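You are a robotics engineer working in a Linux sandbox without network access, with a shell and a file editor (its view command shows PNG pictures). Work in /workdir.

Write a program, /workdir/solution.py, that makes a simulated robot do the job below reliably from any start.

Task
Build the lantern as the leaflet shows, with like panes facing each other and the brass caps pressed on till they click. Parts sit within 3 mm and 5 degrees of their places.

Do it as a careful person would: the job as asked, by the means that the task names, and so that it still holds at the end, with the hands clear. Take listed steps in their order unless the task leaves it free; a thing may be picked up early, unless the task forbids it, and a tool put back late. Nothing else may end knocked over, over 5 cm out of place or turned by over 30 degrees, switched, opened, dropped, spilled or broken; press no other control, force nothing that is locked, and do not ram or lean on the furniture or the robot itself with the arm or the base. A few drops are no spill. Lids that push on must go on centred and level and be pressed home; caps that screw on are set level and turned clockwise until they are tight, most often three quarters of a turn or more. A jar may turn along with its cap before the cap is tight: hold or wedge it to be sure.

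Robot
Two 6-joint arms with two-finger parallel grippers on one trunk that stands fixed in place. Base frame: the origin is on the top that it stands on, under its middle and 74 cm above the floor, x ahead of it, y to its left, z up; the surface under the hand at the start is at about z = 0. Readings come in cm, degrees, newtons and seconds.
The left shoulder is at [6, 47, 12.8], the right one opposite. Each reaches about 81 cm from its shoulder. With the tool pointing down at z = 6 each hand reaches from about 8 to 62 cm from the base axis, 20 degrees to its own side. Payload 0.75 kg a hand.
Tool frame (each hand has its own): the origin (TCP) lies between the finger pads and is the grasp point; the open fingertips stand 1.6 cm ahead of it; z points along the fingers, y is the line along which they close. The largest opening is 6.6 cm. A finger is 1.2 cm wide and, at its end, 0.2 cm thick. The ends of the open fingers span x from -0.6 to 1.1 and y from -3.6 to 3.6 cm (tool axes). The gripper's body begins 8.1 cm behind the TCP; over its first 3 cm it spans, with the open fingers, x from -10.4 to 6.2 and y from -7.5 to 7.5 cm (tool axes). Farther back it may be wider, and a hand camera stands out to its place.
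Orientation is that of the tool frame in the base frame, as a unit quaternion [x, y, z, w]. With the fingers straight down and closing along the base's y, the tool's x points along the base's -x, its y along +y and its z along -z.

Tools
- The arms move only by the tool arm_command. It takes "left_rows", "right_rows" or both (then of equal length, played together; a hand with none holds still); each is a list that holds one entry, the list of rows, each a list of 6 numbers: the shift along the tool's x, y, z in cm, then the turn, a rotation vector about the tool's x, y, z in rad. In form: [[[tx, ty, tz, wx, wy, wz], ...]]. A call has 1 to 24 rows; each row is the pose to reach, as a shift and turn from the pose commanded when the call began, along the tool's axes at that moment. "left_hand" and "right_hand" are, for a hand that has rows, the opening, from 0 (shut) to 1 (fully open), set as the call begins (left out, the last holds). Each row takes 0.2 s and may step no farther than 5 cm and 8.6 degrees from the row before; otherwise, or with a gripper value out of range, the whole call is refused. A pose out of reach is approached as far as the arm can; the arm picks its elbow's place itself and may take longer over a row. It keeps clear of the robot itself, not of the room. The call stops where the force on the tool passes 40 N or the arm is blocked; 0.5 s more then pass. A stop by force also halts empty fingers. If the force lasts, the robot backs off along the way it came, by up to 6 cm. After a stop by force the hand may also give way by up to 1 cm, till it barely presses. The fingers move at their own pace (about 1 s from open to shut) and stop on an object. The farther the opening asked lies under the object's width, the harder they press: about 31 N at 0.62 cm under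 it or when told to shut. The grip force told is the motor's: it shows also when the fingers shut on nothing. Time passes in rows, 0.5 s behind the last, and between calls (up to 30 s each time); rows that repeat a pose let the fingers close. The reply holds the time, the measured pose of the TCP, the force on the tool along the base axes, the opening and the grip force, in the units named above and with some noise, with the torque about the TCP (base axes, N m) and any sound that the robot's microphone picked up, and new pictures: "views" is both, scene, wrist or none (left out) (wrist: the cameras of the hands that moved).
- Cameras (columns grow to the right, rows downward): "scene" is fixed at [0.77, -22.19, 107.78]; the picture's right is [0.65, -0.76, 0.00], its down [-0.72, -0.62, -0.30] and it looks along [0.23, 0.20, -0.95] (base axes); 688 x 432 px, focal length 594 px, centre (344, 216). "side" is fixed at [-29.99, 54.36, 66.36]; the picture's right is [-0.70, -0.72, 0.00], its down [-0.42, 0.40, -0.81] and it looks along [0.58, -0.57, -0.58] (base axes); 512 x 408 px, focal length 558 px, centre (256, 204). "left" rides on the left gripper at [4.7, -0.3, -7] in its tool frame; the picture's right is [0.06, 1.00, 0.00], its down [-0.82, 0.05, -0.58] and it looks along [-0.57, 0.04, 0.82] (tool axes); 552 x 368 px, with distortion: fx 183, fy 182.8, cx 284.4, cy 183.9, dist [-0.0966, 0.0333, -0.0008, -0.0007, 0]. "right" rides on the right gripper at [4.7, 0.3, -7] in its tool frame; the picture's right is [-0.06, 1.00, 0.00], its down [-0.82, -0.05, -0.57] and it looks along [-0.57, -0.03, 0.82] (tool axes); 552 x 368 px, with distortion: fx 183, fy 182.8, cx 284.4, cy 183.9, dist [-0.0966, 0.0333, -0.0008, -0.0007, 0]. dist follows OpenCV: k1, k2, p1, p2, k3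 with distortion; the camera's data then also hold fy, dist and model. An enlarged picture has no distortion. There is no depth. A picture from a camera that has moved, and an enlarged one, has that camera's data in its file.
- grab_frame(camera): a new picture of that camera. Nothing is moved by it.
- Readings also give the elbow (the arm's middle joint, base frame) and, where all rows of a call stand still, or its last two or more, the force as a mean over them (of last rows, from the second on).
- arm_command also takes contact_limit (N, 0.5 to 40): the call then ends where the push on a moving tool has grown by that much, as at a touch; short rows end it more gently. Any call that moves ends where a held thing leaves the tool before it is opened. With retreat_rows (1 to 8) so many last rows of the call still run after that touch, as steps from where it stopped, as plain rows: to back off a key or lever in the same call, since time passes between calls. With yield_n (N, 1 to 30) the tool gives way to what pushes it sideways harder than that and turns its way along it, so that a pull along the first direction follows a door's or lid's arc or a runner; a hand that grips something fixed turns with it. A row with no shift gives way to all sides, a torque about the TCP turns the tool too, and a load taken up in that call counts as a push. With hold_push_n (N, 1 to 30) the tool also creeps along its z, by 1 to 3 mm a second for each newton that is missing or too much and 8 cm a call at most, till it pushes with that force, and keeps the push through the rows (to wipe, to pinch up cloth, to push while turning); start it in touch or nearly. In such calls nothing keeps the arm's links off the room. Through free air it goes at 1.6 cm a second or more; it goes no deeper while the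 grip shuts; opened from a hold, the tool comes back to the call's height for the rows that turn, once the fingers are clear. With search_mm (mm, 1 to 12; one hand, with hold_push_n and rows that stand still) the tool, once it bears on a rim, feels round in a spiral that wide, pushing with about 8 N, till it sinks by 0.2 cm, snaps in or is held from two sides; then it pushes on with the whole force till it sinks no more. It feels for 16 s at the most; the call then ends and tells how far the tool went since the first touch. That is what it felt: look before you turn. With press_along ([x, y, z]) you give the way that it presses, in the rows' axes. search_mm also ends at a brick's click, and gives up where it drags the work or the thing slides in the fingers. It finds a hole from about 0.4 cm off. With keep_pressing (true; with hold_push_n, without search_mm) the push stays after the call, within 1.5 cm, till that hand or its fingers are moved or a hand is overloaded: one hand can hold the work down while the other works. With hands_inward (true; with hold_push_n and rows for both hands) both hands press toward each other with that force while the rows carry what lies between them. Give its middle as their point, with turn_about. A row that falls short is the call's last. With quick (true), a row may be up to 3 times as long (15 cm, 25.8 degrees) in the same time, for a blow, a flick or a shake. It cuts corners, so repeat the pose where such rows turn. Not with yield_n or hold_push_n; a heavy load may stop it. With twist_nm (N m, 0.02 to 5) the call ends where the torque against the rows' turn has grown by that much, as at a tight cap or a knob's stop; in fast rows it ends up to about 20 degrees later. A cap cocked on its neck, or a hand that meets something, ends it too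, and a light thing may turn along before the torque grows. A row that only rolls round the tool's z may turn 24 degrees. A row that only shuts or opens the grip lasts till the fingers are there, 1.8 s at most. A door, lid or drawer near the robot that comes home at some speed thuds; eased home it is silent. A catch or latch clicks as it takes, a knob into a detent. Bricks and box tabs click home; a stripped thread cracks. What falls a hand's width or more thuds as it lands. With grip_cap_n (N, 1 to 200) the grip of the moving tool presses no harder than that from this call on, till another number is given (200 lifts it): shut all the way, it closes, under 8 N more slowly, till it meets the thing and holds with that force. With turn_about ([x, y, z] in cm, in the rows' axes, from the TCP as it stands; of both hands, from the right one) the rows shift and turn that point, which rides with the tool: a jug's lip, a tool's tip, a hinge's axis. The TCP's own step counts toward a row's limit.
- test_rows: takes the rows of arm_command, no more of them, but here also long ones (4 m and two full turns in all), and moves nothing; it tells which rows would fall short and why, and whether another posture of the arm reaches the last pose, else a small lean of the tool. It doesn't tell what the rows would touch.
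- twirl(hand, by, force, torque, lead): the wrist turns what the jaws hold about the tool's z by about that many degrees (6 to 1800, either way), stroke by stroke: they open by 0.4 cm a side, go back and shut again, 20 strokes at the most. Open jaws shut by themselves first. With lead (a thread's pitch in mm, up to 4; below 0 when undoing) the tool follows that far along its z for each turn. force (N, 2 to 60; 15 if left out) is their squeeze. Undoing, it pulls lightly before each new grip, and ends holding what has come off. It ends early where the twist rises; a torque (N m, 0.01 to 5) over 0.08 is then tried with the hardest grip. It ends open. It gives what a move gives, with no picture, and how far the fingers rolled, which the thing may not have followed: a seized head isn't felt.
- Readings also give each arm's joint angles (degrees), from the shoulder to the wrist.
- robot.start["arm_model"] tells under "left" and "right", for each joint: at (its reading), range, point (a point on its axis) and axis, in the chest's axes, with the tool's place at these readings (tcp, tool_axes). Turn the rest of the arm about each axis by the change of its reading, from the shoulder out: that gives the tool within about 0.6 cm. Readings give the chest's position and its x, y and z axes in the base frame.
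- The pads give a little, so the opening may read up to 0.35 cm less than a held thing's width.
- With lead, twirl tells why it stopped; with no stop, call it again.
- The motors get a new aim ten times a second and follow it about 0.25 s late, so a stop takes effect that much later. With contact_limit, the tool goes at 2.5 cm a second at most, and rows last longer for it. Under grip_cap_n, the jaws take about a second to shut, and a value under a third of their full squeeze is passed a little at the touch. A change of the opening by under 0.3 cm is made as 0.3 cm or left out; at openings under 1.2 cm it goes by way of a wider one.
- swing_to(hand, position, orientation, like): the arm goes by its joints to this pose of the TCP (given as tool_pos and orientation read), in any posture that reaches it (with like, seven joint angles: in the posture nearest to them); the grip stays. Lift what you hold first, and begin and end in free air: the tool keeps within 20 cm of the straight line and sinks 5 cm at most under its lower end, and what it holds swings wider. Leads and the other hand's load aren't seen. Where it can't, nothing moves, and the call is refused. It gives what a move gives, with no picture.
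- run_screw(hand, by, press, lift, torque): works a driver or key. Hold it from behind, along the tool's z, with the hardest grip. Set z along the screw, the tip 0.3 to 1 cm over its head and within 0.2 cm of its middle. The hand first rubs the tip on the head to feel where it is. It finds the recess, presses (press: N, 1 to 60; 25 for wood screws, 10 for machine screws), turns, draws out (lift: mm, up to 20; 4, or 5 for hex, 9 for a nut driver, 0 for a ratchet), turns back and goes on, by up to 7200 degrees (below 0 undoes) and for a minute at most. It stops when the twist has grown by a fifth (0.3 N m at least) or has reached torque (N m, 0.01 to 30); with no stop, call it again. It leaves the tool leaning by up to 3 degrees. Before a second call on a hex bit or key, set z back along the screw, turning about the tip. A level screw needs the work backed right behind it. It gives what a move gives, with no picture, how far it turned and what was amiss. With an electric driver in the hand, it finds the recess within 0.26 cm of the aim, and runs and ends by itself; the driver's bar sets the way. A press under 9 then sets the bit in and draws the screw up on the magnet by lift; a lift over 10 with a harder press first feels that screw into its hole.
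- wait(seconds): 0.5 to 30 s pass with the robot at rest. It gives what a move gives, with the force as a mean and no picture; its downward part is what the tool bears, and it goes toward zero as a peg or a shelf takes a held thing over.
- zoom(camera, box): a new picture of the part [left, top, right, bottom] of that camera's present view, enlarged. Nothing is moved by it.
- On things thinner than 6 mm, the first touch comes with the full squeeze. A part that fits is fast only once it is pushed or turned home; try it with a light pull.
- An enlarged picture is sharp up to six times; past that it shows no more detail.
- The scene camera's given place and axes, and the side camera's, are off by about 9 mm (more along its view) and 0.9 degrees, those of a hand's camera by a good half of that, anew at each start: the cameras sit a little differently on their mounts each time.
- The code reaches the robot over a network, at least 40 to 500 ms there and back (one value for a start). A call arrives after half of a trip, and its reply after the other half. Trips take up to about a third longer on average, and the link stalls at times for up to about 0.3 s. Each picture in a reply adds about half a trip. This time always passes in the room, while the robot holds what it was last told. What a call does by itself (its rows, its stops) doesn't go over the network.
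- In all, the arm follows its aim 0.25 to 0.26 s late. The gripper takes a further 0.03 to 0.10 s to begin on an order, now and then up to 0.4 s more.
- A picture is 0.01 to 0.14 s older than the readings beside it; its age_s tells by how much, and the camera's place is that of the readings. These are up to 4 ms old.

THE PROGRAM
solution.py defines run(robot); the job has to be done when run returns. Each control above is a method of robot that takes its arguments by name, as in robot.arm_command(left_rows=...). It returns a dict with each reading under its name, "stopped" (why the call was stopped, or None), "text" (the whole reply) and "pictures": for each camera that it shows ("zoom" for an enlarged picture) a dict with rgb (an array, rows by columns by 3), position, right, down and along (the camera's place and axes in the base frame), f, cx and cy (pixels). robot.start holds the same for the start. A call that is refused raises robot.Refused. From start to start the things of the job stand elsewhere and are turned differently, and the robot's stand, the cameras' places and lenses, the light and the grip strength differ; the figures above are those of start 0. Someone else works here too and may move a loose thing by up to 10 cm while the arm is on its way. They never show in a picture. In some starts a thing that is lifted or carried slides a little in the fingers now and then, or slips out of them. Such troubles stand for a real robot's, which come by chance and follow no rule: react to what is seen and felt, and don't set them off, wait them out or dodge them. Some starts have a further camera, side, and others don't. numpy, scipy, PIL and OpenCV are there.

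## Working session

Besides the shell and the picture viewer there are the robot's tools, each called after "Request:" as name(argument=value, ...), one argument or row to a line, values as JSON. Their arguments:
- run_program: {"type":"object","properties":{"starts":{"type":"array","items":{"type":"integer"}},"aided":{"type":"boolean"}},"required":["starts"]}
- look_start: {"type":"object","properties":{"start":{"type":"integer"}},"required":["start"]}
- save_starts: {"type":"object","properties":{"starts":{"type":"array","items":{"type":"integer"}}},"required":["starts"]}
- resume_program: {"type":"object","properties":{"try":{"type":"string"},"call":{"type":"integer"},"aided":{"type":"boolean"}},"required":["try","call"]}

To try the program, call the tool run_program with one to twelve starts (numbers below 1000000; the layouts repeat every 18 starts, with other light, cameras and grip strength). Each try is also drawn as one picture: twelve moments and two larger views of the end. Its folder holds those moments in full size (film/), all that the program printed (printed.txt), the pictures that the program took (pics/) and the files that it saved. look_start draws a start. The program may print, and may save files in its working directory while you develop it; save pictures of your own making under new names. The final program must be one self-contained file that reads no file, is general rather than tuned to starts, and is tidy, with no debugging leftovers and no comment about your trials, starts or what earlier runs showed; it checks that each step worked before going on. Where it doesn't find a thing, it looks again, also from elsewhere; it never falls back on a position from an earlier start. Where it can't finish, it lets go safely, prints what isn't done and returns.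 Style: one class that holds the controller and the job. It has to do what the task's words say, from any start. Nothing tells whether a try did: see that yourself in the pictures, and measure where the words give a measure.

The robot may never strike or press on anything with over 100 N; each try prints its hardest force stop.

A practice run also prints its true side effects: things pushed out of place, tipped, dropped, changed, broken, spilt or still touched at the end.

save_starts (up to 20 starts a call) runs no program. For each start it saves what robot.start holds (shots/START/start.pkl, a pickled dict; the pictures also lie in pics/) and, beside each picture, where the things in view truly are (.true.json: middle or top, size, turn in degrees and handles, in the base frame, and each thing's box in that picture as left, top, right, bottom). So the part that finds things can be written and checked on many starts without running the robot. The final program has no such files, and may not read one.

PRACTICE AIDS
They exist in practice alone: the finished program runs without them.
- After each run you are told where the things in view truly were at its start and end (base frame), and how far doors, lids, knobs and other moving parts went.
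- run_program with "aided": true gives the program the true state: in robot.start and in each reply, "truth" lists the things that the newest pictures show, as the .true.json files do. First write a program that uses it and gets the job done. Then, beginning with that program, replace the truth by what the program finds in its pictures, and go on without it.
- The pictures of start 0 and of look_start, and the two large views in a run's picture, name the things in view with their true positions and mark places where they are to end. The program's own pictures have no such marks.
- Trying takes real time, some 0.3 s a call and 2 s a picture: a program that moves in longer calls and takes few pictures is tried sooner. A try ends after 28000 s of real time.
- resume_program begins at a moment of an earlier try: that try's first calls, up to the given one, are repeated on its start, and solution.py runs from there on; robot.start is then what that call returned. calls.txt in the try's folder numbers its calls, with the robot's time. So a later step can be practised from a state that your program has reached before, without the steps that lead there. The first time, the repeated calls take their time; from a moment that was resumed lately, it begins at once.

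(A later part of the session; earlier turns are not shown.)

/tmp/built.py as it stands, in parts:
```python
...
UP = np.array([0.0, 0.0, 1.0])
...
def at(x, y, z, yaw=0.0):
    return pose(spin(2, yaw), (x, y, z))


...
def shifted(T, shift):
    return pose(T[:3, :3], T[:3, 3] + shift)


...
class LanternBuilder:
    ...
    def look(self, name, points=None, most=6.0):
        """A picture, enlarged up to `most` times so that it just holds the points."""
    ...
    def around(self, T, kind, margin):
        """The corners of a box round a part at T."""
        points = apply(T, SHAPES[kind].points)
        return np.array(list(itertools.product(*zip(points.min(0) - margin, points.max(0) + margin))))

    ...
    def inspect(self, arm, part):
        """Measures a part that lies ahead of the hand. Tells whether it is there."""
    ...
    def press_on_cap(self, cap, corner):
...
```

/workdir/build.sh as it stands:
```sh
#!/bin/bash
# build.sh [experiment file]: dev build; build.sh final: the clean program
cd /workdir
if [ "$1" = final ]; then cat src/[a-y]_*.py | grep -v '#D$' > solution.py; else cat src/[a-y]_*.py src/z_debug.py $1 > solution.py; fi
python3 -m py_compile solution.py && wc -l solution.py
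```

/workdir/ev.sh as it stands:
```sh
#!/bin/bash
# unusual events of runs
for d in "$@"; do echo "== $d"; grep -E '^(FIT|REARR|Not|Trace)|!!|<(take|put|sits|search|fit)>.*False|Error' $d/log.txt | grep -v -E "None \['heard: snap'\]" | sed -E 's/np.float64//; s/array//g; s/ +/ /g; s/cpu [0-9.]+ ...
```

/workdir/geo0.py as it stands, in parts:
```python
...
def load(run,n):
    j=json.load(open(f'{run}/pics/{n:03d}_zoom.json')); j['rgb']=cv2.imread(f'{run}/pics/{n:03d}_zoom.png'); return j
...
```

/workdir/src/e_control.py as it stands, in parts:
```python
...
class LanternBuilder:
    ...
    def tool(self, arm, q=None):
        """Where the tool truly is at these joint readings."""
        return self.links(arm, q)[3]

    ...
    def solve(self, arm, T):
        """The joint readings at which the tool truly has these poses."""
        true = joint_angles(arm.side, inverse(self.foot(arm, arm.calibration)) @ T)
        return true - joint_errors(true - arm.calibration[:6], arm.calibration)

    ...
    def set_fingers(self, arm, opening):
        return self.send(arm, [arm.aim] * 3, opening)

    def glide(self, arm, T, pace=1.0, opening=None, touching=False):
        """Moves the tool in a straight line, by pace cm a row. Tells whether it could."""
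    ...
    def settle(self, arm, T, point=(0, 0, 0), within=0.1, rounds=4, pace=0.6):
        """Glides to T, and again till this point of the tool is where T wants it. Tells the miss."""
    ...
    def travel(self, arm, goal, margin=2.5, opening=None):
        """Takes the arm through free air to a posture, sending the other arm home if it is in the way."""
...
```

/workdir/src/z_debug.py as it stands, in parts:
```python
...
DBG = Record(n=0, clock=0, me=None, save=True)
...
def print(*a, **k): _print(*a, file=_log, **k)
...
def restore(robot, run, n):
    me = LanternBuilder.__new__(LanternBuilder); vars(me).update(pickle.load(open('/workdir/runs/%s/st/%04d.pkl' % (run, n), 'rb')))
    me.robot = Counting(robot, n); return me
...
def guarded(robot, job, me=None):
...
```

Request:
run_program(
  starts=[200,201,202,203,204,205],
)

```text
start 200: the program ran to its end; ended at 998 s after 619 calls; force stops 0; side effects: none; picture: runs/021_start200/film.png
truly, at the start (base frame, cm): battery candle middle [25.6, -19.0, 4.5], turned 174.0 degrees; grooved post middle [42.0, 28.0, 8.8], turned -90.0 degrees; grooved post middle [42.0, 21.5, 8.8], turned -90.0 degrees; grooved post middle [42.0, 15.0, 8.8], turned -90.0 degrees; grooved post middle [42.0, 8.5, 8.8], turned -90.0 degrees; orange resin pane middle [41.0, -24.5, 6.6], turned 0.0 degrees; teal resin pane middle [41.0, -30.7, 6.6], turned 0.0 degrees; orange resin pane middle [41.0, -36.9, 6.6], turned 0.0 degrees; teal resin pane middle [41.0, -43.1, 6.6], turned 0.0 degrees; lantern top frame middle [28.0, 20.0, 3.0], turned -90.0 degrees; lantern lid middle [20.3, -38.4, 3.5], turned 41.0 degrees; brass cap middle [14.7, -1.4, 1.0], turned 13.0 degrees; brass cap middle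 [30.1, -34.3, 2.4], turned 71.0 degrees; brass cap middle [50.9, -35.5, 1.0], turned -23.0 degrees; brass cap middle [43.7, -18.6, 2.4], turned 43.0 degrees; lantern base middle [33.5, -8.0, 2.9], turned -90.0 degrees
truly, at the end (base frame, cm): battery candle middle [33.6, -8.0, 5.5], turned 171.0 degrees; grooved post middle [38.5, -13.0, 9.8], turned 91.0 degrees; grooved post middle [28.5, -3.0, 9.8], turned -90.0 degrees; grooved post middle [38.5, -3.0, 9.8], turned 180.0 degrees; grooved post middle [28.5, -13.0, 9.8], turned 0.0 degrees; orange resin pane middle [33.5, -3.0, 9.4], turned 0.0 degrees; teal resin pane middle [38.5, -8.0, 9.4], turned -90.0 degrees; orange resin pane middle [33.4, -13.0, 9.4], turned 0.0 degrees; teal resin pane middle [28.5, -8.0, 9.4], turned 90.0 degrees; lantern top frame middle [33.5, -8.0, 15.4], turned 89.0 degrees; lantern lid middle [33.5, -8.0, 17.4], turned -177.0 degrees; brass cap middle [28.5, -13.0, 17.2], turned -4.0 degrees; brass cap middle [28.5, -3.0, 17.1], turned 158.0 degrees; brass cap middle [38.5, -13.0, 17.1], turned 39.0 degrees; brass cap middle [38.5, -3.0, 17.1], turned 29.0 degrees; red t-shirt middle [61.8, 32.7, 3.1], its own corners (two of the hem, then the upper outer ends) [[69.5, 33.4, 0.1], [62.3, 32.4, 0.1], [56.7, 42.8, 0.1], [67.2, 25.2, 0.1]], the middle of its top edge [53.3, 35.1, 0.5], 20% lying open
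['The lantern is built.'] snaps 4 cpu 173

start 201: the program ran to its end; ended at 1112 s after 680 calls; force stops 3, the hardest at 40 N; side effects: none; picture: runs/021_start201/film.png
truly, at the start (base frame, cm): battery candle middle [15.1, -25.4, 3.0], turned 6.0 degrees; grooved post middle [42.0, 28.0, 8.8], turned -90.0 degrees; grooved post middle [42.0, 21.5, 8.8], turned -90.0 degrees; grooved post middle [42.0, 15.0, 8.8], turned -90.0 degrees; grooved post middle [42.0, 8.5, 8.8], turned -90.0 degrees; orange resin pane middle [41.0, -24.5, 6.6], turned 0.0 degrees; teal resin pane middle [41.0, -30.7, 6.6], turned 0.0 degrees; orange resin pane middle [41.0, -36.9, 6.6], turned 0.0 degrees; teal resin pane middle [41.0, -43.1, 6.6], turned 0.0 degrees; lantern top frame middle [28.0, 20.0, 3.0], turned -90.0 degrees; lantern lid middle [23.5, -35.4, 3.5], turned -80.0 degrees; brass cap middle [47.3, -17.1, 2.4], turned 148.0 degrees; brass cap middle [42.9, -53.4, 0.9], turned -2.0 degrees; brass cap middle [21.8, -8.3, 2.4], turned 104.0 degrees; brass cap middle [50.2, -33.7, 1.0], turned -104.0 degrees; red t-shirt middle [61.8, 32.7, 3.1], its own corners (two of the hem, then the upper outer ends) [[69.5, 33.4, 0.1], [62.3, 32.4, 0.1], [56.7, 42.8, 0.1], [67.2, 25.2, 0.1]], the middle of its top edge [53.3, 35.1, 0.5], 20% lying open
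truly, at the end (base frame, cm): battery candle middle [33.5, -8.0, 5.5], turned 22.0 degrees; grooved post middle [38.5, -13.0, 9.8], turned 90.0 degrees; grooved post middle [28.5, -3.0, 9.8], turned -90.0 degrees; grooved post middle [38.5, -3.1, 9.8], turned 180.0 degrees; grooved post middle [28.5, -13.0, 9.8], turned 0.0 degrees; orange resin pane middle [33.5, -3.0, 9.4], turned 0.0 degrees; teal resin pane middle [38.5, -8.1, 9.4], turned 90.0 degrees; orange resin pane middle [33.5, -13.0, 9.4], turned 0.0 degrees; teal resin pane middle [28.5, -8.0, 9.4], turned 90.0 degrees; lantern top frame middle [33.5, -8.1, 15.4], turned 90.0 degrees; lantern lid middle [23.5, -35.4, 3.5], turned -80.0 degrees; brass cap middle [28.5, -3.0, 17.2], turned -17.0 degrees; brass cap middle [38.5, -3.1, 17.2], turned -136.0 degrees; brass cap middle [28.5, -13.0, 17.2], turned -29.0 degrees; brass cap middle [38.5, -13.1, 17.2], turned -89.0 degrees; red t-shirt middle [61.8, 32.7, 3.1], its own corners (two of the hem, then the upper outer ends) [[69.5, 33.4, 0.1], [62.3, 32.4, 0.1], [56.7, 42.8, 0.1], [67.2, 25.2, 0.1]], the middle of its top edge [53.3, 35.1, 0.5], 20% lying open
['Not done: press the caps on, put the lid on.'] snaps 3 cpu 187

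start 202: the program ran to its end; ended at 1145 s after 616 calls; force stops 0; side effects: none; picture: runs/021_start202/film.png
truly, at the start (base frame, cm): battery candle middle [28.6, 13.2, 4.4], turned 110.0 degrees; grooved post middle [37.0, 33.0, 8.8], turned -90.0 degrees; grooved post middle [37.0, 26.5, 8.8], turned -90.0 degrees; grooved post middle [37.0, 20.0, 8.8], turned -90.0 degrees; grooved post middle [37.0, 13.5, 8.8], turned -90.0 degrees; orange resin pane middle [36.0, -19.5, 6.6], turned 0.0 degrees; teal resin pane middle [36.0, -25.7, 6.6], turned 0.0 degrees; orange resin pane middle [36.0, -31.9, 6.6], turned 0.0 degrees; teal resin pane middle [36.0, -38.1, 6.6], turned 0.0 degrees; lantern top frame middle [23.0, 25.0, 3.0], turned -90.0 degrees; lantern lid middle [19.4, -29.5, 3.5], turned -6.0 degrees; brass cap middle [39.8, -3.5, 2.4], turned -162.0 degrees; brass cap middle [12.6, -27.1, 1.0], turned -61.0 degrees; brass cap middle [26.7, -40.1, 2.4], turned 89.0 degrees; brass cap middle [44.5, -41.8, 1.0], turned 26.0 degrees; lantern base middle [28.5, -3.0, 2.9], turned -90.0 degrees
truly, at the end (base frame, cm): battery candle middle [28.5, -3.0, 5.5], turned -177.0 degrees; grooved post middle [23.5, 2.1, 9.8], turned -90.0 degrees; grooved post middle [33.5, 2.1, 9.8], turned 180.0 degrees; grooved post middle [33.4, -8.0, 9.8], turned 90.0 degrees; grooved post middle [23.5, -7.9, 9.8], turned -1.0 degrees; orange resin pane middle [28.6, 2.1, 9.4], turned 0.0 degrees; teal resin pane middle [33.5, -2.9, 9.4], turned 89.0 degrees; orange resin pane middle [28.4, -7.9, 9.4], turned -1.0 degrees; teal resin pane middle [23.5, -2.8, 9.4], turned 89.0 degrees; lantern top frame middle [28.5, -2.8, 15.4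], turned 90.0 degrees; lantern lid middle [28.5, -2.8, 17.4], turned -70.0 degrees; brass cap middle [33.4, -8.0, 17.1], turned -70.0 degrees; brass cap middle [33.5, 2.1, 17.1], turned -10.0 degrees; brass cap middle [23.5, -7.9, 17.1], turned 133.0 degrees; brass cap middle [23.5, 2.1, 17.1], turned -125.0 degrees; red t-shirt middle [56.7, 37.7, 3.1], its own corners (two of the hem, then the upper outer ends) [[64.5, 38.4, 0.1], [57.3, 37.4, 0.1], [51.6, 47.8, 0.1], [62.1, 30.2, 0.1]], the middle of its top edge [48.3, 40.1, 0.5], 20% lying open
['The lantern is built.'] snaps 4 cpu 186

start 203: the program ran to its end; ended at 1291 s after 642 calls; force stops 0; side effects: none; picture: runs/021_start203/film.png
truly, at the start (base frame, cm): battery candle middle [8.0, -6.5, 2.0], turned -95.0 degrees; grooved post middle [37.0, 33.0, 8.8], turned -90.0 degrees; grooved post middle [37.0, 26.5, 8.8], turned -90.0 degrees; grooved post middle [37.0, 20.0, 8.8], turned -90.0 degrees; grooved post middle [37.0, 13.5, 8.8], turned -90.0 degrees; orange resin pane middle [36.0, -19.5, 6.6], turned 0.0 degrees; teal resin pane middle [36.0, -25.7, 6.6], turned 0.0 degrees; orange resin pane middle [36.0, -31.9, 6.6], turned 0.0 degrees; teal resin pane middle [36.0, -38.1, 6.6], turned 0.0 degrees; lantern top frame middle [23.0, 25.0, 3.0], turned -90.0 degrees; lantern lid middle [12.0, -26.9, 2.9], turned -174.0 degrees; brass cap middle [29.5, 11.5, 2.4], turned -91.0 degrees; brass cap middle [23.2, -26.8, 2.4], turned 150.0 degrees; brass cap middle [39.0, 4.0, 2.4], turned -52.0 degrees; brass cap middle [18.2, -5.8, 2.5], turned -21.0 degrees; lantern base middle [28.5, -3.0, 2.9], turned -90.0 degrees
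truly, at the end (base frame, cm): battery candle middle [28.5, -3.1, 5.5], turned 23.0 degrees; grooved post middle [23.5, 1.9, 9.8], turned -90.0 degrees; grooved post middle [33.5, 2.0, 9.8], turned 180.0 degrees; grooved post middle [33.5, -8.1, 9.8], turned 90.0 degrees; grooved post middle [23.5, -8.1, 9.8], turned -1.0 degrees; orange resin pane middle [28.5, 2.0, 9.4], turned 0.0 degrees; teal resin pane middle [33.5, -3.0, 9.4], turned 90.0 degrees; orange resin pane middle [28.6, -8.0, 9.4], turned 0.0 degrees; teal resin pane middle [23.6, -3.1, 9.4], turned 90.0 degrees; lantern top frame middle [28.5, -3.0, 15.4], turned 90.0 degrees; lantern lid middle [28.6, -3.1, 17.4], turned 13.0 degrees; brass cap middle [23.6, 1.9, 17.2], turned 171.0 degrees; brass cap middle [33.5, -8.1, 17.2], turned 30.0 degrees; brass cap middle [33.5, 2.0, 17.1], turned 23.0 degrees; brass cap middle [23.5, -8.1, 17.1], turned 130.0 degrees; red t-shirt middle [56.7, 37.7, 3.1], its own corners (two of the hem, then the upper outer ends) [[64.5, 38.4, 0.1], [57.3, 37.4, 0.1], [51.6, 47.8, 0.1], [62.1, 30.2, 0.1]], the middle of its top edge [48.3, 40.1, 0.5], 20% lying open
['The lantern is built.'] snaps 4 cpu 231

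start 204: the program ran to its end; ended at 1444 s after 688 calls; force stops 2, the hardest at 40 N; side effects: none; picture: runs/021_start204/film.png
truly, at the start (base frame, cm): battery candle middle [28.3, 6.3, 4.4], turned 30.0 degrees; grooved post middle [42.0, 28.0, 8.8], turned -90.0 degrees; grooved post middle [42.0, 21.5, 8.8], turned -90.0 degrees; grooved post middle [42.0, 15.0, 8.8], turned -90.0 degrees; grooved post middle [42.0, 8.5, 8.8], turned -90.0 degrees; orange resin pane middle [41.0, -24.5, 6.6], turned 0.0 degrees; teal resin pane middle [41.0, -30.7, 6.6], turned 0.0 degrees; orange resin pane middle [41.0, -36.9, 6.6], turned 0.0 degrees; teal resin pane middle [41.0, -43.1, 6.6], turned 0.0 degrees; lantern top frame middle [28.0, 20.0, 3.0], turned -90.0 degrees; lantern lid middle [28.9, -39.8, 3.5], turned -56.0 degrees; brass cap middle [47.6, -39.4, 2.4], turned -97.0 degrees; brass cap middle [17.4, -5.2, 1.0], turned -121.0 degrees; brass cap middle [44.4, -5.0, 2.4], turned 99.0 degrees; brass cap middle [23.0, -13.3, 2.4], turned 17.0 degrees; lantern base middle [33.5, -8.0, 2.9], turned -90.0 degrees
truly, at the end (base frame, cm): battery candle middle [33.5, -7.9, 5.5], turned 134.0 degrees; grooved post middle [38.5, -13.0, 9.8], turned 90.0 degrees; grooved post middle [28.5, -3.0, 9.8], turned -90.0 degrees; grooved post middle [38.5, -3.0, 9.8], turned 180.0 degrees; grooved post middle [28.5, -13.0, 9.8], turned 0.0 degrees; orange resin pane middle [33.6, -3.0, 9.4], turned 0.0 degrees; teal resin pane middle [38.5, -8.0, 9.4], turned -90.0 degrees; orange resin pane middle [33.6, -13.0, 9.4], turned 0.0 degrees; teal resin pane middle [28.5, -8.0, 9.4], turned 90.0 degrees; lantern top frame middle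 [33.5, -8.0, 15.4], turned 90.0 degrees; lantern lid middle [33.5, -8.1, 17.4], turned 132.0 degrees; brass cap middle [28.5, -13.0, 17.1], turned -159.0 degrees; brass cap middle [38.5, -13.0, 17.1], turned 49.0 degrees; brass cap middle [28.5, -3.0, 17.1], turned 39.0 degrees; brass cap middle [38.5, -3.0, 17.1], turned 128.0 degrees; red t-shirt middle [61.7, 32.7, 3.1], its own corners (two of the hem, then the upper outer ends) [[69.5, 33.4, 0.1], [62.3, 32.4, 0.1], [56.7, 42.8, 0.1], [67.1, 25.2, 0.1]], the middle of its top edge [53.3, 35.1, 0.5], 20% lying open
['The lantern is built.'] snaps 4 cpu 225

start 205: the program ran to its end; ended at 1074 s after 641 calls; force stops 0; side effects: none; picture: runs/021_start205/film.png
truly, at the start (base frame, cm): battery candle middle [9.8, -0.8, 3.0], turned 45.0 degrees; grooved post middle [37.0, 28.0, 8.8], turned -90.0 degrees; grooved post middle [37.0, 21.5, 8.8], turned -90.0 degrees; grooved post middle [37.0, 15.0, 8.8], turned -90.0 degrees; grooved post middle [37.0, 8.5, 8.8], turned -90.0 degrees; orange resin pane middle [36.0, -24.5, 6.6], turned 0.0 degrees; teal resin pane middle [36.0, -30.7, 6.6], turned 0.0 degrees; orange resin pane middle [36.0, -36.9, 6.6], turned 0.0 degrees; teal resin pane middle [36.0, -43.1, 6.6], turned 0.0 degrees; lantern top frame middle [23.0, 20.0, 3.0], turned -90.0 degrees; lantern lid middle [38.9, -49.7, 3.0], turned 168.0 degrees; brass cap middle [39.1, -20.9, 2.4], turned 59.0 degrees; brass cap middle [17.6, -33.6, 2.4], turned 125.0 degrees; brass cap middle [9.7, -30.3, 1.0], turned 112.0 degrees; brass cap middle [11.2, -35.4, 1.0], turned 148.0 degrees; lantern base middle [28.5, -8.0, 2.9], turned -90.0 degrees
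truly, at the end (base frame, cm): battery candle middle [28.6, -7.9, 5.5], turned 78.0 degrees; grooved post middle [33.6, -12.9, 9.8], turned 90.0 degrees; grooved post middle [23.5, -13.0, 9.8], turned 0.0 degrees; grooved post middle [23.5, -3.0, 9.8], turned -90.0 degrees; grooved post middle [33.5, -2.9, 9.8], turned -180.0 degrees; orange resin pane middle [28.5, -3.0, 9.4], turned 0.0 degrees; teal resin pane middle [33.6, -7.9, 9.4], turned 90.0 degrees; orange resin pane middle [28.6, -12.9, 9.4], turned 0.0 degrees; teal resin pane middle [23.6, -7.9, 9.4], turned 90.0 degrees; lantern top frame middle [28.5, -7.9, 15.4], turned 90.0 degrees; lantern lid middle [28.6, -7.9, 17.4], turned 43.0 degrees; brass cap middle [23.5, -3.0, 17.1], turned 104.0 degrees; brass cap middle [23.5, -13.0, 17.1], turned -41.0 degrees; brass cap middle [33.6, -12.9, 17.1], turned 18.0 degrees; brass cap middle [33.6, -2.9, 17.1], turned 12.0 degrees; teal pen blank middle [60.5, 54.0, 1.0], turned 90.0 degrees
['The lantern is built.'] snaps 4 cpu 171
```

```bash
cd /workdir; ./ev.sh runs/021_*; grep -n -E 'STATE|FIT cap|press|!!|entered|down|sits|shut' runs/021_start201/log.txt | awk '/FIT cap/{f=1} f' | sed -E 's/ +/ /g' | cut -c1-170
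```

```text
== runs/021_start200
  [post]REARRANGE post [ 8.5 36. 3.2] [ 8.5 36. 3.2] [0. 0. 1.] left
== runs/021_start201
  [post]REARRANGE post [ 8.5 36. 3.2] [ 8.5 36. 3.2] [0. 0. 1.] left
  [cap] !! t=1025 stopped in row 3 (right hand): the force on the tool passed its limit at 40 N (the r
  [cap] !! t=1050 stopped in row 3 (right hand): the force on the tool passed its limit at 40 N (the r
  [cap] !! t=1097 stopped in row 3 (right hand): the force on the tool passed its limit at 40 N (the r
  [cap]Not done: press the caps on, put the lid on.
== runs/021_start202
  [candle]REARRANGE cap [11.26 -0.46 1.48] [-18. -18. 0.] [0. 0. 1.] r
== runs/021_start203
  [candle]REARRANGE candle [-17.58 -3.72 1.97] [-6. 16. 3.4] [-1. 0. 0
== runs/021_start204
  [candle]REARRANGE cap [11. 3. 1.48] [ -2. -14. 1.4] [0. 0. 1.] right
  [post]REARRANGE post [ 8.5 36. 3.2] [ 8.5 36. 3.2] [0. 0. 1.] left
  [cap] !! t=1321 stopped in row 3 (right hand): the force on the tool passed its limit at 40 N (the r
  [cap] !! t=1351 stopped in row 3 (right hand): the force on the tool passed its limit at 40 N (the r
== runs/021_start205
  [post]REARRANGE post [ 8.5 36. 3.2] [ 8.5 36. 3.2] [0. 0. 1.] left
374:FIT cap [ 16.74 -25.75 0.11] ('right', np.float64(0.89), array([ 0., -0., -1.]), array([-1. , 0.02, -0. ]))
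380: shut 1.69
389: entered [ 0. 0.05 -0.65] [11.9 13.3 6.2]
391: down [0.01 0.02 0.24] [-9.4 -8. 2.5]
393: !! t=815 None ['heard: snap']
395: sits cap 0.60 [ 0.05 -0.04 0.21 0.12 0.03 -0. ]
396: <sits> t=817..817 cpu 1.1 -> True
398:STATE 507 t=817
399:FIT cap [13.87 -8.98 1.24] ('right', np.float64(1.09), array([ 0., -0., -1.]), array([-0.55, 0.84, -0. ]))
405: shut 1.69
414: entered [ 0.04 0.08 -0.73] [-5.1 -9.3 2.5]
416: down [0.02 0.04 0.19] [ 2.2 4.1 12.6]
418: !! t=887 None ['heard: snap']
420: sits cap 0.67 [-0.04 0.04 0.18 0.03 0.05 0. ]
421: <sits> t=888..888 cpu 0.5 -> True
423:STATE 539 t=888
424:FIT cap [-11.72 -0.32 1.51] ('right', np.float64(1.32), array([ 0.26, 0.01, -0.97]), array([0.97, 0.04, 0.26]))
430: shut 1.66
439: entered [ 0.03 0.03 -0.78] [ 5.1 9.1 17. ]
441: down [ 0.02 -0. 0.17] [ 8. 11.8 11.9]
443: !! t=940 None ['heard: snap']
445: sits cap 0.63 [-0. -0.06 0.18 0.06 -0.05 0. ]
446: <sits> t=942..942 cpu 1.1 -> True
448:STATE 572 t=942
449:FIT cap [ 9.41 -46.37 0.95] ('right', np.float64(2.87), array([ 0. , -0.8, -0.6]), array([ 0. , -0.6, 0.8]))
455: shut 1.72
464: entered [ 0.15 -0.08 -0.81] [1. 7.8 8.4]
466: down [0.06 0.01 0.14] [-1.2 -7.8 2.7]
469: sits cap 0.74 [ 0.01 0.02 0.14 -0.05 -0.04 0. ]
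470: <sits> t=1001..1001 cpu 1.3 -> True
474: press 6 [ 0.03 0.03 -0.25] [ 9.4 13.3 4.7]
475: press 9 [-0.09 -0.1 -0.43] [ 4.2 7.4 15.9]
476: press 12 [-0.15 -0.11 -0.47] [ 0.9 4.8 17.4]
477: press 15 [-0.15 -0.11 -0.46] [ 4. 6.8 21.8]
478: press 18 [-0.22 -0.21 -0.48] [ 0.6 0.5 21.3]
479: press 21 [-0.22 -0.21 -0.49] [ 2.5 5.5 27.6]
480: !! t=1025 stopped in row 3 (right hand): the force on the tool passed its limit at 40 N (the readings are from after the stop); the commanded pose is now the measure
481: <press> t=1001..1028 cpu 1.3 -> None
483: sits cap 0.69 [ 0.01 0. 0.15 0.02 -0.02 0. ]
484: <sits> t=1028..1028 cpu 1.3 -> True
485:STATE 628 t=1028
489: press 6 [ 0.01 -0.04 -0.32] [10.3 15.1 6.4]
490: press 9 [-0.15 -0.09 -0.43] [ 1.9 3.8 11.6]
491: press 12 [-0.19 -0.12 -0.46] [-1.1 -1.7 12.2]
492: press 15 [-0.21 -0.12 -0.46] [ 8. 12.8 25.5]
493: press 18 [-0.33 -0.29 -0.43] [-5.7 -8.9 14.3]
494: press 21 [-0.28 -0.22 -0.47] [-0.7 -0.2 24. ]
495: press 24 [-0.3 -0.24 -0.47] [ 5.7 7.4 31. ]
496: !! t=1050 stopped in row 3 (right hand): the force on the tool passed its limit at 40 N (the readings are from after the stop); the commanded pose is now the measure
497: <press> t=1028..1054 cpu 1.5 -> None
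499: sits cap 0.74 [ 0.02 0. 0.16 0.01 0.03 -0. ]
500: <sits> t=1054..1054 cpu 1.1 -> True
501:STATE 645 t=1054
505: press 6 [-0.05 0.03 -0.32] [13.5 15.7 6.9]
506: press 9 [-0.11 -0.16 -0.38] [ 3.5 4.3 12.5]
507: press 12 [-0.12 -0.19 -0.48] [-1.6 -1.2 13.8]
508: press 15 [-0.14 -0.22 -0.46] [ 2.4 3.3 19. ]
509: press 18 [-0.16 -0.21 -0.49] [12. 14.3 30. ]
510: <press> t=1054..1076 cpu 1.1 -> None
512: sits cap 0.72 [ 0.01 0.07 0.17 -0.05 0.06 0. ]
513: <sits> t=1076..1076 cpu 1.0 -> True
514:STATE 660 t=1076
518: press 6 [-0.04 -0.16 -0.37] [13.9 16. 7.1]
519: press 9 [-0.14 -0.25 -0.47] [-1.2 -0.6 10.9]
520: press 12 [-0.14 -0.35 -0.51] [ 3.6 5.1 17.8]
521: press 15 [-0.13 -0.35 -0.52] [ 1.7 1.7 18.7]
522: press 18 [-0.14 -0.35 -0.53] [10.3 12. 29.4]
523: !! t=1097 stopped in row 3 (right hand): the force on the tool passed its limit at 40 N (the readings are from after the stop); the commanded pose is now the measure
524: <press> t=1076..1100 cpu 1.0 -> None
526: sits cap 0.74 [-0.03 0.03 0.16 0.02 -0.09 0. ]
527: <sits> t=1100..1100 cpu 1.4 -> True
530:Not done: press the caps on, put the lid on.
531:STATE 680 t=1112
```

```bash
cd /workdir; for d in runs/018_start11[04] runs/018_start12[0145] runs/021_start204; do echo "== $d"; awk '/FIT cap/{f=1} /FIT lid/{f=0} f' $d/log.txt | grep -E 'FIT cap|truth cap.* 1[67]\.|!!|down|sits cap|<press>' | sed -E 's/ +/ /g; s/\| est.*//' | cut -c1-70 | awk '/FIT/{printf "\nFIT;"; next} /truth/{printf " T%s", ($0 ~ /\[ /) ? $6 : $5; next} /down/{printf " DOWN"; next} /sits/{printf " SITS"; next} /snap/{printf " SNAP"; next} /!!/{printf " STOP"; next} {printf " press"}'; echo; done; python3 - <<'EOF'
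import pickle
s=pickle.load(open('/workdir/shots/0/start.pkl','rb')); print(s.keys())
EOF
sed -n '448,472p' runs/021_start201/log.txt | cut -c1-200
```

```text
== runs/018_start110

FIT; T17.2] DOWN T17.2] SITS SNAP press
FIT; T17.2] DOWN SNAP T17.2] SITS
FIT; T1. T17.2] DOWN T17.2] SITS SNAP press
FIT; T17.2] DOWN T17.2] SITS SNAP press
== runs/018_start114

FIT; T17.2] DOWN SNAP T17.2] SITS
FIT; T17.2] DOWN T17.2] SITS SNAP press
FIT; T17.2] DOWN T17.2] SITS SNAP press
FIT; T2.4] T17.2] DOWN T17.2] SITS STOP press T17.2] SITS STOP press T17.2] SITS SNAP press
== runs/018_start120

FIT; T17.2] DOWN T17.2] SITS SNAP press
FIT; T17.2] DOWN SNAP T17.2] SITS
FIT; T17.2] DOWN SNAP T17.2] SITS
FIT; T17.2] DOWN T17.2] SITS STOP press
== runs/018_start121

FIT; T1. T17.2] DOWN SNAP T17.2] SITS
FIT; T17.2] DOWN SNAP T17.2] SITS
FIT; T17.2] DOWN SNAP T17.2] SITS
FIT; T17.2] DOWN SNAP T17.2] SITS
== runs/018_start124

FIT; T17.2] DOWN T17.2] SITS SNAP press
FIT; T17.2] DOWN T17.2] SITS SNAP press
FIT; T17.2] DOWN T17.2] SITS SNAP press
FIT; T17.2] DOWN T17.2] SITS STOP press T17.2] SITS SNAP press
== runs/018_start125

FIT; T17.2] DOWN T17.2] SITS SNAP press
FIT;
FIT; T17.2] DOWN T17.2] SITS SNAP press
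FIT; T17.2] DOWN T17.2] SITS SNAP press
FIT; STOP
FIT; T17.2] DOWN T17.2] SITS SNAP press
== runs/021_start204

FIT; DOWN SITS SNAP press
FIT; DOWN SITS SNAP press
FIT; DOWN SITS SNAP press
FIT; DOWN SITS STOP press SITS STOP press SITS SNAP press
dict_keys(['stopped', 'text', 'clock', 'left_tool_pos', 'left_orientation', 'left_wrist_force', 'left_torque', 'left_width', 'left_grip_force', 'left_joint angles', 'left_elbow', 'right_tool_pos', 'right_orientation', 'right_wrist_force', 'right_torque', 'right_width', 'right_grip_force', 'right_joint angles', 'right_elbow', 'chest position', 'chest axes', 'pictures', 'arm_model'])
STATE 572 t=942
FIT cap [  9.41 -46.37   0.95] ('right', np.float64(2.87), array([ 0. , -0.8, -0.6]), array([ 0. , -0.6,  0.8]))
  <travel> t=942..954 cpu 0.2 -> True
  [128] t=954 right 0.51/158 d0.05 | cap 0.76/34 [ 0.   -0.04 -0.01  0.15 -0.06 -0.21]
   inspect cap 0.76 0.92
  <settle> t=954..956 cpu 0.0 -> 0.2074874109701905
  <settle> t=956..959 cpu 0.0 -> 0.17423470942698435
   shut 1.72
  <take> t=942..963 cpu 0.6 -> True
  <travel> t=963..980 cpu 0.9 -> True
  <post_hand> t=980..985 cpu 0.4 -> True
  [129] t=985 left 0.68/561 d0.18 right 0.65/271 d0.02 scene 0.78/241 d0.18 | cap 0.71/134 [ 0.03 -0.02 -0.04 -0.26  0.09  0.02] base 0.00/0 [0. 0. 0. 0. 0. 0.] frame 0.78/418 [-0.02  0.05 -0.03  0.12
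  <settle> t=985..988 cpu 0.0 -> 0.06005011096539476
  <settle> t=988..989 cpu 0.0 -> 0.0464595215677968
  [130] t=989 left 0.70/565 d0.11 right 0.64/279 d0.08 scene 0.79/245 d0.22 | cap 0.72/137 [-0.04 -0.01 -0.06 -0.2   0.19 -0.05] base 0.00/0 [0. 0. 0. 0. 0. 0.] frame 0.77/439 [-0.    0.    0.01 -0.16
  <settle> t=989..992 cpu 0.0 -> 0.022350137647182314
   entered [ 0.15 -0.08 -0.81] [1.  7.8 8.4]
  [131] t=995 left 0.68/558 d0.12 right 0.72/244 d0.01 scene 0.79/279 d0.12 | cap 0.67/128 [ 0.02  0.02  0.05 -0.16 -0.16  0.07] base 0.76/10 [ 0.    0.04 -0.    0.    0.    0.2 ] frame 0.76/456 [ 0.0
   down [0.06 0.01 0.14] [-1.2 -7.8  2.7]
  <put> t=963..995 cpu 4.3 -> True
  [132] t=1001 left 0.67/730 d0.06 right 0.66/321 d0.09 scene 0.78/355 d0.18 side 0.64/199 d0.33 | cap 0.74/132 [ 0.02  0.    0.14 -0.05 -0.04 -0.07] base 0.71/64 [-0.03 -0.04  0.    0.    0.   -0.01]
   sits cap 0.74 [ 0.01  0.02  0.14 -0.05 -0.04  0.  ]
  <sits> t=1001..1001 cpu 1.3 -> True
  <fit> t=942..1001 cpu 7.2 -> True
  <travel> t=1001..1011 cpu 0.2 -> True
```

```bash
cd /workdir; grep -n -E '^(59[5-9]|60[0-9]|61[0-9]) ' runs/021_start201/calls.txt | cut -d: -f2 | tr '\n' ';'; cat > x8.py <<'EOF'
def job(me):
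    real = me.robot.real
    class Ear:
        start, Refused = real.start, real.Refused
        def __getattr__(self, name):
            def g(**k):
                r = getattr(real, name)(**k)
                if 'heard' in r['text'] or name == 'zoom' and not hasattr(DBG, 'z'):
                    DBG.z = 1; print('EAR', name, r.get('clock'), repr(r['text'][-300:]))
                return r
            return g
    me.robot.real = Ear()
    cap = [c for c in me.caps if not c.placed][0]
    print(me.press_on_cap(cap, (1, -1)))
def run(robot): guarded(robot, job, restore(robot, '021_start201', 572))
EOF
./build.sh x8.py
```

```text
595 991.1 s arm_command;596 992.1 s arm_command;597 994.1 s arm_command;598 995.1 s arm_command;599 995.2 s zoom;600 995.4 s zoom;601 995.5 s zoom;602 997.6 s arm_command;603 999.0 s arm_command;604 1000.8 s arm_command;605 1000.9 s zoom;606 1001.2 s zoom;607 1001.4 s zoom;608 1001.6 s zoom;609 1009.6 s arm_command;610 1010.8 s arm_command;611 1012.6 s arm_command;612 1013.6 s arm_command;613 1014.6 s arm_command;614 1015.6 s arm_command;615 1017.3 s arm_command;616 1018.5 s arm_command;617 1019.7 s arm_command;618 1020.9 s arm_command;619 1022.1 s arm_command;1958 solution.py
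```

Request:
resume_program(
  try="021_start201",
  call=572,
)

```text
start 201: the program ran to its end; ended at 1418 s after 225 calls; force stops 6, the hardest at 51 N; side effects: none; picture: runs/022_start201/film.png
truly, at the start (base frame, cm): battery candle middle [15.1, -25.4, 3.0], turned 6.0 degrees; grooved post middle [42.0, 28.0, 8.8], turned -90.0 degrees; grooved post middle [42.0, 21.5, 8.8], turned -90.0 degrees; grooved post middle [42.0, 15.0, 8.8], turned -90.0 degrees; grooved post middle [42.0, 8.5, 8.8], turned -90.0 degrees; orange resin pane middle [41.0, -24.5, 6.6], turned 0.0 degrees; teal resin pane middle [41.0, -30.7, 6.6], turned 0.0 degrees; orange resin pane middle [41.0, -36.9, 6.6], turned 0.0 degrees; teal resin pane middle [41.0, -43.1, 6.6], turned 0.0 degrees; lantern top frame middle [28.0, 20.0, 3.0], turned -90.0 degrees; lantern lid middle [23.5, -35.4, 3.5], turned -80.0 degrees; brass cap middle [47.3, -17.1, 2.4], turned 148.0 degrees; brass cap middle [42.9, -53.4, 0.9], turned -2.0 degrees; brass cap middle [21.8, -8.3, 2.4], turned 104.0 degrees; brass cap middle [50.2, -33.7, 1.0], turned -104.0 degrees; red t-shirt middle [61.8, 32.7, 3.1], its own corners (two of the hem, then the upper outer ends) [[69.5, 33.4, 0.1], [62.3, 32.4, 0.1], [56.7, 42.8, 0.1], [67.2, 25.2, 0.1]], the middle of its top edge [53.3, 35.1, 0.5], 20% lying open
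truly, at the end (base frame, cm): battery candle middle [33.5, -8.0, 5.5], turned 21.0 degrees; grooved post middle [38.5, -13.0, 9.8], turned 90.0 degrees; grooved post middle [28.5, -3.0, 9.8], turned -90.0 degrees; grooved post middle [38.5, -3.0, 9.8], turned 180.0 degrees; grooved post middle [28.5, -13.0, 9.8], turned 0.0 degrees; orange resin pane middle [33.6, -3.0, 9.4], turned -1.0 degrees; teal resin pane middle [38.5, -8.0, 9.4], turned 90.0 degrees; orange resin pane middle [33.5, -13.0, 9.4], turned 0.0 degrees; teal resin pane middle [28.5, -8.0, 9.4], turned 90.0 degrees; lantern top frame middle [33.5, -8.0, 15.4], turned 90.0 degrees; lantern lid middle [23.5, -35.4, 3.5], turned -80.0 degrees; brass cap middle [28.5, -3.0, 17.2], turned -17.0 degrees; brass cap middle [45.4, -29.7, 3.9], turned 86.0 degrees; brass cap middle [28.5, -13.0, 17.2], turned -29.0 degrees; brass cap middle [38.5, -13.0, 17.2], turned -141.0 degrees; lantern base middle [33.5, -8.0, 2.9], turned -90.0 degrees
[] snaps 2 cpu 137
```

```bash
cd /workdir; grep -E 'EAR|FIT|press|!!|entered|down|sits|shut|^True|^False' runs/022_start201/log.txt | sed -E 's/ +/ /g' | cut -c1-330
```

```text
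FIT cap [ 9.41 -46.37 0.95] ('right', np.float64(2.9), array([ 0. , -0.8, -0.6]), array([ 0. , -0.6, 0.8]))
EAR zoom None '1.81 times; it has an f, cx and cy of its own'
 shut 1.72
 entered [0.27 0.16 0.87] [ 0.2 3.6 24. ]
 entered [0.28 0.16 0.94] [-1.5 -1.1 26.3]
 entered [ 0.13 -0.03 0.53] [ 0.9 -0.9 25.5]
 entered [ 0.28 -0.02 0.8 ] [-2.4 -0.6 27.3]
 entered [ 0.29 0.1 -0.1 ] [-3.5 -1.5 26.4]
 entered [0.14 0.08 0.75] [-1.6 -9. 34.3]
EAR arm_command 1057.0 "ight_grip_force: 22.1\nright_joint angles: [36.0, -4.0, 0.0, 117.5, -57.6, 47.7, 14.5]\nright_elbow: [9.12, -44.7, 43.11]\nright joints allow a turn about the tool's z of: [160.0, -190.0]\nchest position: [-0.0, 0.0, 12.78]\nchest axes: [[1.0, 0.0, 0.0], [0.0, 1.0, 0.0], [0.0, 0.0, 1.0]]\nheard: pop, thud
 !! t=1057 None ['heard: pop, thud']
 entered [-0.99 0.28 -1.25] [-20.4 3.9 27.9]
 !! t=1081 stopped in row 3 (right hand): the force on the tool passed its limit at 40 N (the readings are from after the stop); the commanded pose is now the measured one ['stopped in row 3 (right hand): the force on the tool passed its limit at 40 N (the readings are from after the stop); the commanded pose is now the measured
 down [-0.98 0.19 0.32] [ 8.5 -2.6 18.2]
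FIT cap [ 7.88 -46.19 0.86] ('right', np.float64(3.27), array([ 0. , -0.98, -0.21]), array([-0. , 0.21, -0.98]))
 !! t=1111 stopped in row 4 (right hand): the force on the tool passed its limit at 46 N (the readings are from after the stop); the commanded pose is now the measured one ['stopped in row 4 (right hand): the force on the tool passed its limit at 46 N (the readings are from after the stop); the commanded pose is now the measured
FIT cap [ 7.62 -46.13 0.94] ('right', np.float64(3.68), array([ 0. , -0.8, -0.6]), array([ 0. , -0.6, 0.8]))
 !! t=1136 stopped in row 4 (right hand): the force on the tool passed its limit at 46 N (the readings are from after the stop); the commanded pose is now the measured one ['stopped in row 4 (right hand): the force on the tool passed its limit at 46 N (the readings are from after the stop); the commanded pose is now the measured
FIT cap [ 7.68 -46.08 1. ] ('right', np.float64(3.86), array([-0. , -0.98, -0.21]), array([ 0. , 0.21, -0.98]))
 !! t=1158 stopped in row 4 (right hand): the force on the tool passed its limit at 46 N (the readings are from after the stop); the commanded pose is now the measured one ['stopped in row 4 (right hand): the force on the tool passed its limit at 46 N (the readings are from after the stop); the commanded pose is now the measured
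FIT cap [ 7.55 -46.12 0.94] ('right', np.float64(4.47), array([ 0. , -0.8, -0.6]), array([ 0. , -0.6, 0.8]))
REARRANGE cap [ 7.55 -46.12 0.94] [-10. -14. 1.4] [0. 0. 1.] right 4.87 [ 0. -0.87 -0.5 ]
 !! t=1208 stopped in row 5 (right hand): the force on the tool passed its limit at 47 N (the readings are from after the stop); the commanded pose is now the measured one ['stopped in row 5 (right hand): the force on the tool passed its limit at 47 N (the readings are from after the stop); the commanded pose is now the measured
FIT cap [ 7.81 -46.15 0.97] ('right', np.float64(4.42), array([-0. , -0.8, -0.6]), array([-0. , -0.6, 0.8]))
REARRANGE cap [ 7.81 -46.15 0.97] [-10. -14. 1.4] [0. 0. 1.] right 5.61 [-0. -0.87 -0.5 ]
 !! t=1255 stopped in row 4 (right hand): the force on the tool passed its limit at 51 N (the readings are from after the stop); the commanded pose is now the measured one ['stopped in row 4 (right hand): the force on the tool passed its limit at 51 N (the readings are from after the stop); the commanded pose is now the measured
FIT cap [ 7.82 -46.13 0.97] ('right', np.float64(4.4), array([-0. , -0.8, -0.6]), array([-0. , -0.6, 0.8]))
REARRANGE cap [ 7.82 -46.13 0.97] [-10. -14. 1.4] [0. 0. 1.] right 6.39 [-0. -0.87 -0.5 ]
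 shut 1.72
 entered [ 0.05 -0. -1.01] [-0.7 1.4 3.7]
 down [ 0.07 -0.01 0.11] [-2.1 0. 12.1]
 sits cap 0.79 [ 0.05 0.01 0.07 0. 0.09 -0. ]
 <sits> t=1355..1355 cpu 0.5 -> True
FIT cap [ -9.95 -13.99 1.47] ('right', np.float64(0.76), array([-0., 0., -1.]), array([ 0.86, -0.51, -0. ]))
 shut 1.69
 entered [-0.02 -0.03 -0.7 ] [11.7 13.4 5.7]
 down [0.01 0. 0.17] [ 4.3 3.6 13.1]
EAR arm_command 1415.5 "int angles: [46.4, 22.1, 0.0, 68.0, 0.3, 88.9, -129.7]\nright_elbow: [17.6, -34.8, 38.39]\nright joints allow a turn about the tool's z of: [300.0, -40.0]\nchest position: [-0.0, 0.0, 12.78]\nchest axes: [[1.0, 0.0, 0.0], [0.0, 1.0, 0.0], [0.0, 0.0, 1.0]]\nheard: snap\nstops so far: 6, the hardest at 51 N
 !! t=1416 None ['heard: snap']
 sits cap 0.67 [0.03 0.01 0.2 0.04 0.03 0. ]
 <sits> t=1417..1417 cpu 0.9 -> True
True
```

```bash
cd /workdir; awk '/t=1057 None/{f=1} f' runs/022_start201/log.txt | sed -E 's/ +/ /g' | cut -c1-190 | head -60; grep -E ' 10[5-9][0-9]\.| 11[01][0-9]\.' runs/022_start201/calls.txt | tr '\n' ';'
```

```text
 !! t=1057 None ['heard: pop, thud']
 <travel> t=1051..1064 cpu 0.6 -> True
 <post_hand> t=1064..1064 cpu 0.1 -> False
 [9] t=1064 left 0.78/146 d0.09 right 0.74/48 d0.13 side 0.52/155 d0.15 | cap 0.66/68 [-0. -1.16 0.26 2.49 -0.09 -0.24]
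 <settle> t=1064..1068 cpu 0.0 -> 1.6302064288260565
 <settle> t=1068..1072 cpu 0.0 -> 1.237481801565812
 [10] t=1072 right 0.75/58 d0.13 | cap 0.75/58 [ 0. -0.09 -0.04 0.24 -0.01 -0.07]
 <settle> t=1072..1078 cpu 0.0 -> 1.3380932442060842
 entered [-0.99 0.28 -1.25] [-20.4 3.9 27.9]
 !! t=1081 stopped in row 3 (right hand): the force on the tool passed its limit at 40 N (the readings are from after the stop); the commanded pose is now the measured one ['stopped in row 3
 [11] t=1082 right 0.73/53 d0.05 | cap 0.73/53 [-0.02 -0.12 -0.06 0.32 0.01 -0.07]
 down [-0.98 0.19 0.32] [ 8.5 -2.6 18.2]
 <put> t=1051..1082 cpu 1.9 -> True
 <post_hand> t=1087..1090 cpu 0.5 -> True
 <post_hand> t=1090..1090 cpu 0.1 -> False
 <post_hand> t=1090..1094 cpu 0.6 -> True
 [12] t=1094 right 0.40/158 d0.04 right 0.45/284 d0.10 | 
 likeliest cap 1 score 0.72 tint 0.86 [ 7.91 -45.25 0.79] [-0. 1. 0.02] ['right', 'right']
 likeliest cap 1 score 0.97 tint 0.90 [ 7.81 -45.19 0.86] [-0.07 1. -0. ] ['right', 'right']
 <examine> t=1087..1094 cpu 1.7 -> True
 <search> t=1087..1094 cpu 1.7 -> True
FIT cap [ 7.88 -46.19 0.86] ('right', np.float64(3.27), array([ 0. , -0.98, -0.21]), array([-0. , 0.21, -0.98]))
 <travel> t=1094..1107 cpu 0.3 -> True
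 [15] t=1107 right 0.50/111 d0.02 | cap 0.65/41 [ 0.01 0.13 0. 0.14 -0.01 0.63]
 inspect cap 0.65 0.96
 <settle> t=1107..1110 cpu 0.0 -> 1.2855876023918609
 !! t=1111 stopped in row 4 (right hand): the force on the tool passed its limit at 46 N (the readings are from after the stop); the commanded pose is now the measured one ['stopped in row 4
 <settle> t=1110..1113 cpu 0.0 -> inf
 <take> t=1094..1114 cpu 0.6 -> False
 <post_hand> t=1114..1120 cpu 0.6 -> True
 [16] t=1120 side 0.61/135 d0.09 right 0.58/227 d0.10 | 
 likeliest cap 1 score 0.92 tint 0.90 [ 7.5 -45.14 0.93] [-0.1 0.99 -0. ] ['side', 'right']
 likeliest cap 1 score 0.98 tint 0.93 [ 7.48 -45.14 0.94] [-0.14 0.99 -0. ] ['side', 'right']
 <examine> t=1114..1120 cpu 1.2 -> True
 <search> t=1114..1120 cpu 1.2 -> True
FIT cap [ 7.62 -46.13 0.94] ('right', np.float64(3.68), array([ 0. , -0.8, -0.6]), array([ 0. , -0.6, 0.8]))
 <travel> t=1120..1132 cpu 0.3 -> True
 [19] t=1132 right 0.53/211 d0.10 | cap 0.71/30 [-0. -0.03 -0.02 0.49 0.07 -0.03]
 inspect cap 0.71 0.96
 <settle> t=1132..1135 cpu 0.0 -> 1.2336958482330784
 !! t=1136 stopped in row 4 (right hand): the force on the tool passed its limit at 46 N (the readings are from after the stop); the commanded pose is now the measured one ['stopped in row 4
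 <settle> t=1135..1138 cpu 0.0 -> inf
 <take> t=1120..1140 cpu 0.6 -> False
 <post_hand> t=1140..1142 cpu 0.4 -> True
 <post_hand> t=1142..1142 cpu 0.1 -> True
 [20] t=1142 right 0.39/185 d0.04 left 0.55/133 d0.07 | 
 likeliest cap 1 score 1.02 tint 0.94 [ 7.54 -45.1 1.01] [-0.14 0.99 0.01] ['right', 'left']
 likeliest cap 1 score 1.01 tint 0.94 [ 7.54 -45.09 1.02] [-0.13 0.99 0.02] ['right', 'left']
 <examine> t=1140..1142 cpu 1.1 -> True
 <search> t=1140..1142 cpu 1.1 -> True
FIT cap [ 7.68 -46.08 1. ] ('right', np.float64(3.86), array([-0. , -0.98, -0.21]), array([ 0. , 0.21, -0.98]))
 <travel> t=1142..1153 cpu 0.2 -> True
 [23] t=1153 right 0.53/112 d0.05 | cap 0.66/43 [-0.08 -0.09 -0.01 0.7 0.16 0.64]
 inspect cap 0.66 0.96
 <settle> t=1153..1156 cpu 0.0 -> 1.0952854043741531
 !! t=1158 stopped in row 4 (right hand): the force on the tool passed its limit at 46 N (the readings are from after the stop); the commanded pose is now the measured one ['stopped in row 4
 <settle> t=1156..1159 cpu 0.0 -> inf
 <take> t=1142..1161 cpu 0.5 -> False
 <post_hand> t=1161..1167 cpu 0.6 -> True
 [24] t=1167 side 0.56/158 d0.16 right 0.56/235 d0.09 | 
648 1050.0 s arm_command;649 1051.1 s arm_command;650 1057.0 s arm_command;651 1062.4 s arm_command;652 1063.8 s arm_command;653 1064.1 s zoom;654 1064.3 s zoom;655 1064.5 s zoom;656 1066.7 s arm_command;657 1068.5 s arm_command;658 1070.2 s arm_command;659 1071.6 s arm_command;660 1071.7 s zoom;661 1073.3 s arm_command;662 1075.0 s arm_command;663 1076.6 s arm_command;664 1078.2 s arm_command;665 1080.2 s arm_command;666 1081.3 s arm_command;667 1082.2 s swing_to;668 1082.3 s zoom;669 1083.5 s arm_command;670 1085.1 s arm_command;671 1086.9 s arm_command;672 1089.5 s arm_command;673 1089.6 s zoom;674 1094.1 s arm_command;675 1094.2 s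 zoom;676 1102.0 s arm_command;677 1106.6 s arm_command;678 1106.7 s zoom;679 1108.4 s arm_command;680 1109.8 s arm_command;681 1111.3 s arm_command;682 1112.7 s swing_to;683 1114.3 s arm_command;684 1114.4 s zoom;
```

```bash
cd /workdir; cat > x8.py <<'EOF'
def job(me):
    cap = min(me.caps, key=lambda c: np.linalg.norm(c.T[:2, 3] - (5, 5)))
    cap.misses = []
    plan = me.plan(cap, [cap.T], 0)
    arm = plan.arm; G = plan.grasp; print(arm.name, G[:3, 2])
    me.travel(arm, me.solve(arm, cap.T @ G @ at(0, 0, -3.5)), opening=3.8)
    me.inspect(arm, cap); me.settle(arm, cap.T @ G); me.set_fingers(arm, 0); print('w', arm.width)
    T = me.tool(arm)
    for k in range(1, 9):
        me.glide(arm, shifted(T, 0.2 * k * UP), 0.2, touching=True)
        print('pull', k, (me.tool(arm) - T)[:3, 3], arm.force, arm.width)
    me.look('scene', me.around(cap.T, 'cap', 6))
def run(robot): guarded(robot, job, restore(robot, '021_start201', 628))
EOF
./build.sh x8.py
```

```text
1956 solution.py
```

Request:
resume_program(
  try="021_start201",
  call=628,
)

```text
start 201: the program ran to its end; ended at 1049 s after 14 calls; force stops 1, the hardest at 40 N; side effects: lantern cap1 is still touched; picture: runs/023_start201/film.png
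truly, at the start (base frame, cm): battery candle middle [15.1, -25.4, 3.0], turned 6.0 degrees; grooved post middle [42.0, 28.0, 8.8], turned -90.0 degrees; grooved post middle [42.0, 21.5, 8.8], turned -90.0 degrees; grooved post middle [42.0, 15.0, 8.8], turned -90.0 degrees; grooved post middle [42.0, 8.5, 8.8], turned -90.0 degrees; orange resin pane middle [41.0, -24.5, 6.6], turned 0.0 degrees; teal resin pane middle [41.0, -30.7, 6.6], turned 0.0 degrees; orange resin pane middle [41.0, -36.9, 6.6], turned 0.0 degrees; teal resin pane middle [41.0, -43.1, 6.6], turned 0.0 degrees; lantern top frame middle [28.0, 20.0, 3.0], turned -90.0 degrees; lantern lid middle [23.5, -35.4, 3.5], turned -80.0 degrees; brass cap middle [47.3, -17.1, 2.4], turned 148.0 degrees; brass cap middle [42.9, -53.4, 0.9], turned -2.0 degrees; brass cap middle [21.8, -8.3, 2.4], turned 104.0 degrees; brass cap middle [50.2, -33.7, 1.0], turned -104.0 degrees; red t-shirt middle [61.8, 32.7, 3.1], its own corners (two of the hem, then the upper outer ends) [[69.5, 33.4, 0.1], [62.3, 32.4, 0.1], [56.7, 42.8, 0.1], [67.2, 25.2, 0.1]], the middle of its top edge [53.3, 35.1, 0.5], 20% lying open
truly, at the end (base frame, cm): battery candle middle [33.5, -8.0, 5.5], turned 22.0 degrees; grooved post middle [38.5, -13.0, 9.8], turned 90.0 degrees; grooved post middle [28.5, -3.0, 9.8], turned -90.0 degrees; grooved post middle [38.5, -3.0, 9.8], turned 180.0 degrees; grooved post middle [28.5, -13.0, 9.8], turned 0.0 degrees; orange resin pane middle [33.5, -3.0, 9.4], turned 0.0 degrees; teal resin pane middle [38.6, -8.0, 9.4], turned 90.0 degrees; orange resin pane middle [33.6, -13.0, 9.4], turned 0.0 degrees; teal resin pane middle [28.6, -7.9, 9.4], turned 90.0 degrees; lantern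 top frame middle [33.5, -8.0, 15.4], turned 90.0 degrees; lantern lid middle [23.5, -35.4, 3.5], turned -80.0 degrees; brass cap middle [28.6, -3.0, 17.2], turned -17.0 degrees; brass cap middle [38.6, -3.1, 18.7], turned -135.0 degrees; brass cap middle [28.5, -13.0, 17.2], turned -29.0 degrees; brass cap middle [38.5, -13.0, 17.2], turned -89.0 degrees; lantern base middle [33.5, -8.0, 2.9], turned -90.0 degrees
[] snaps 0 cpu 3
```

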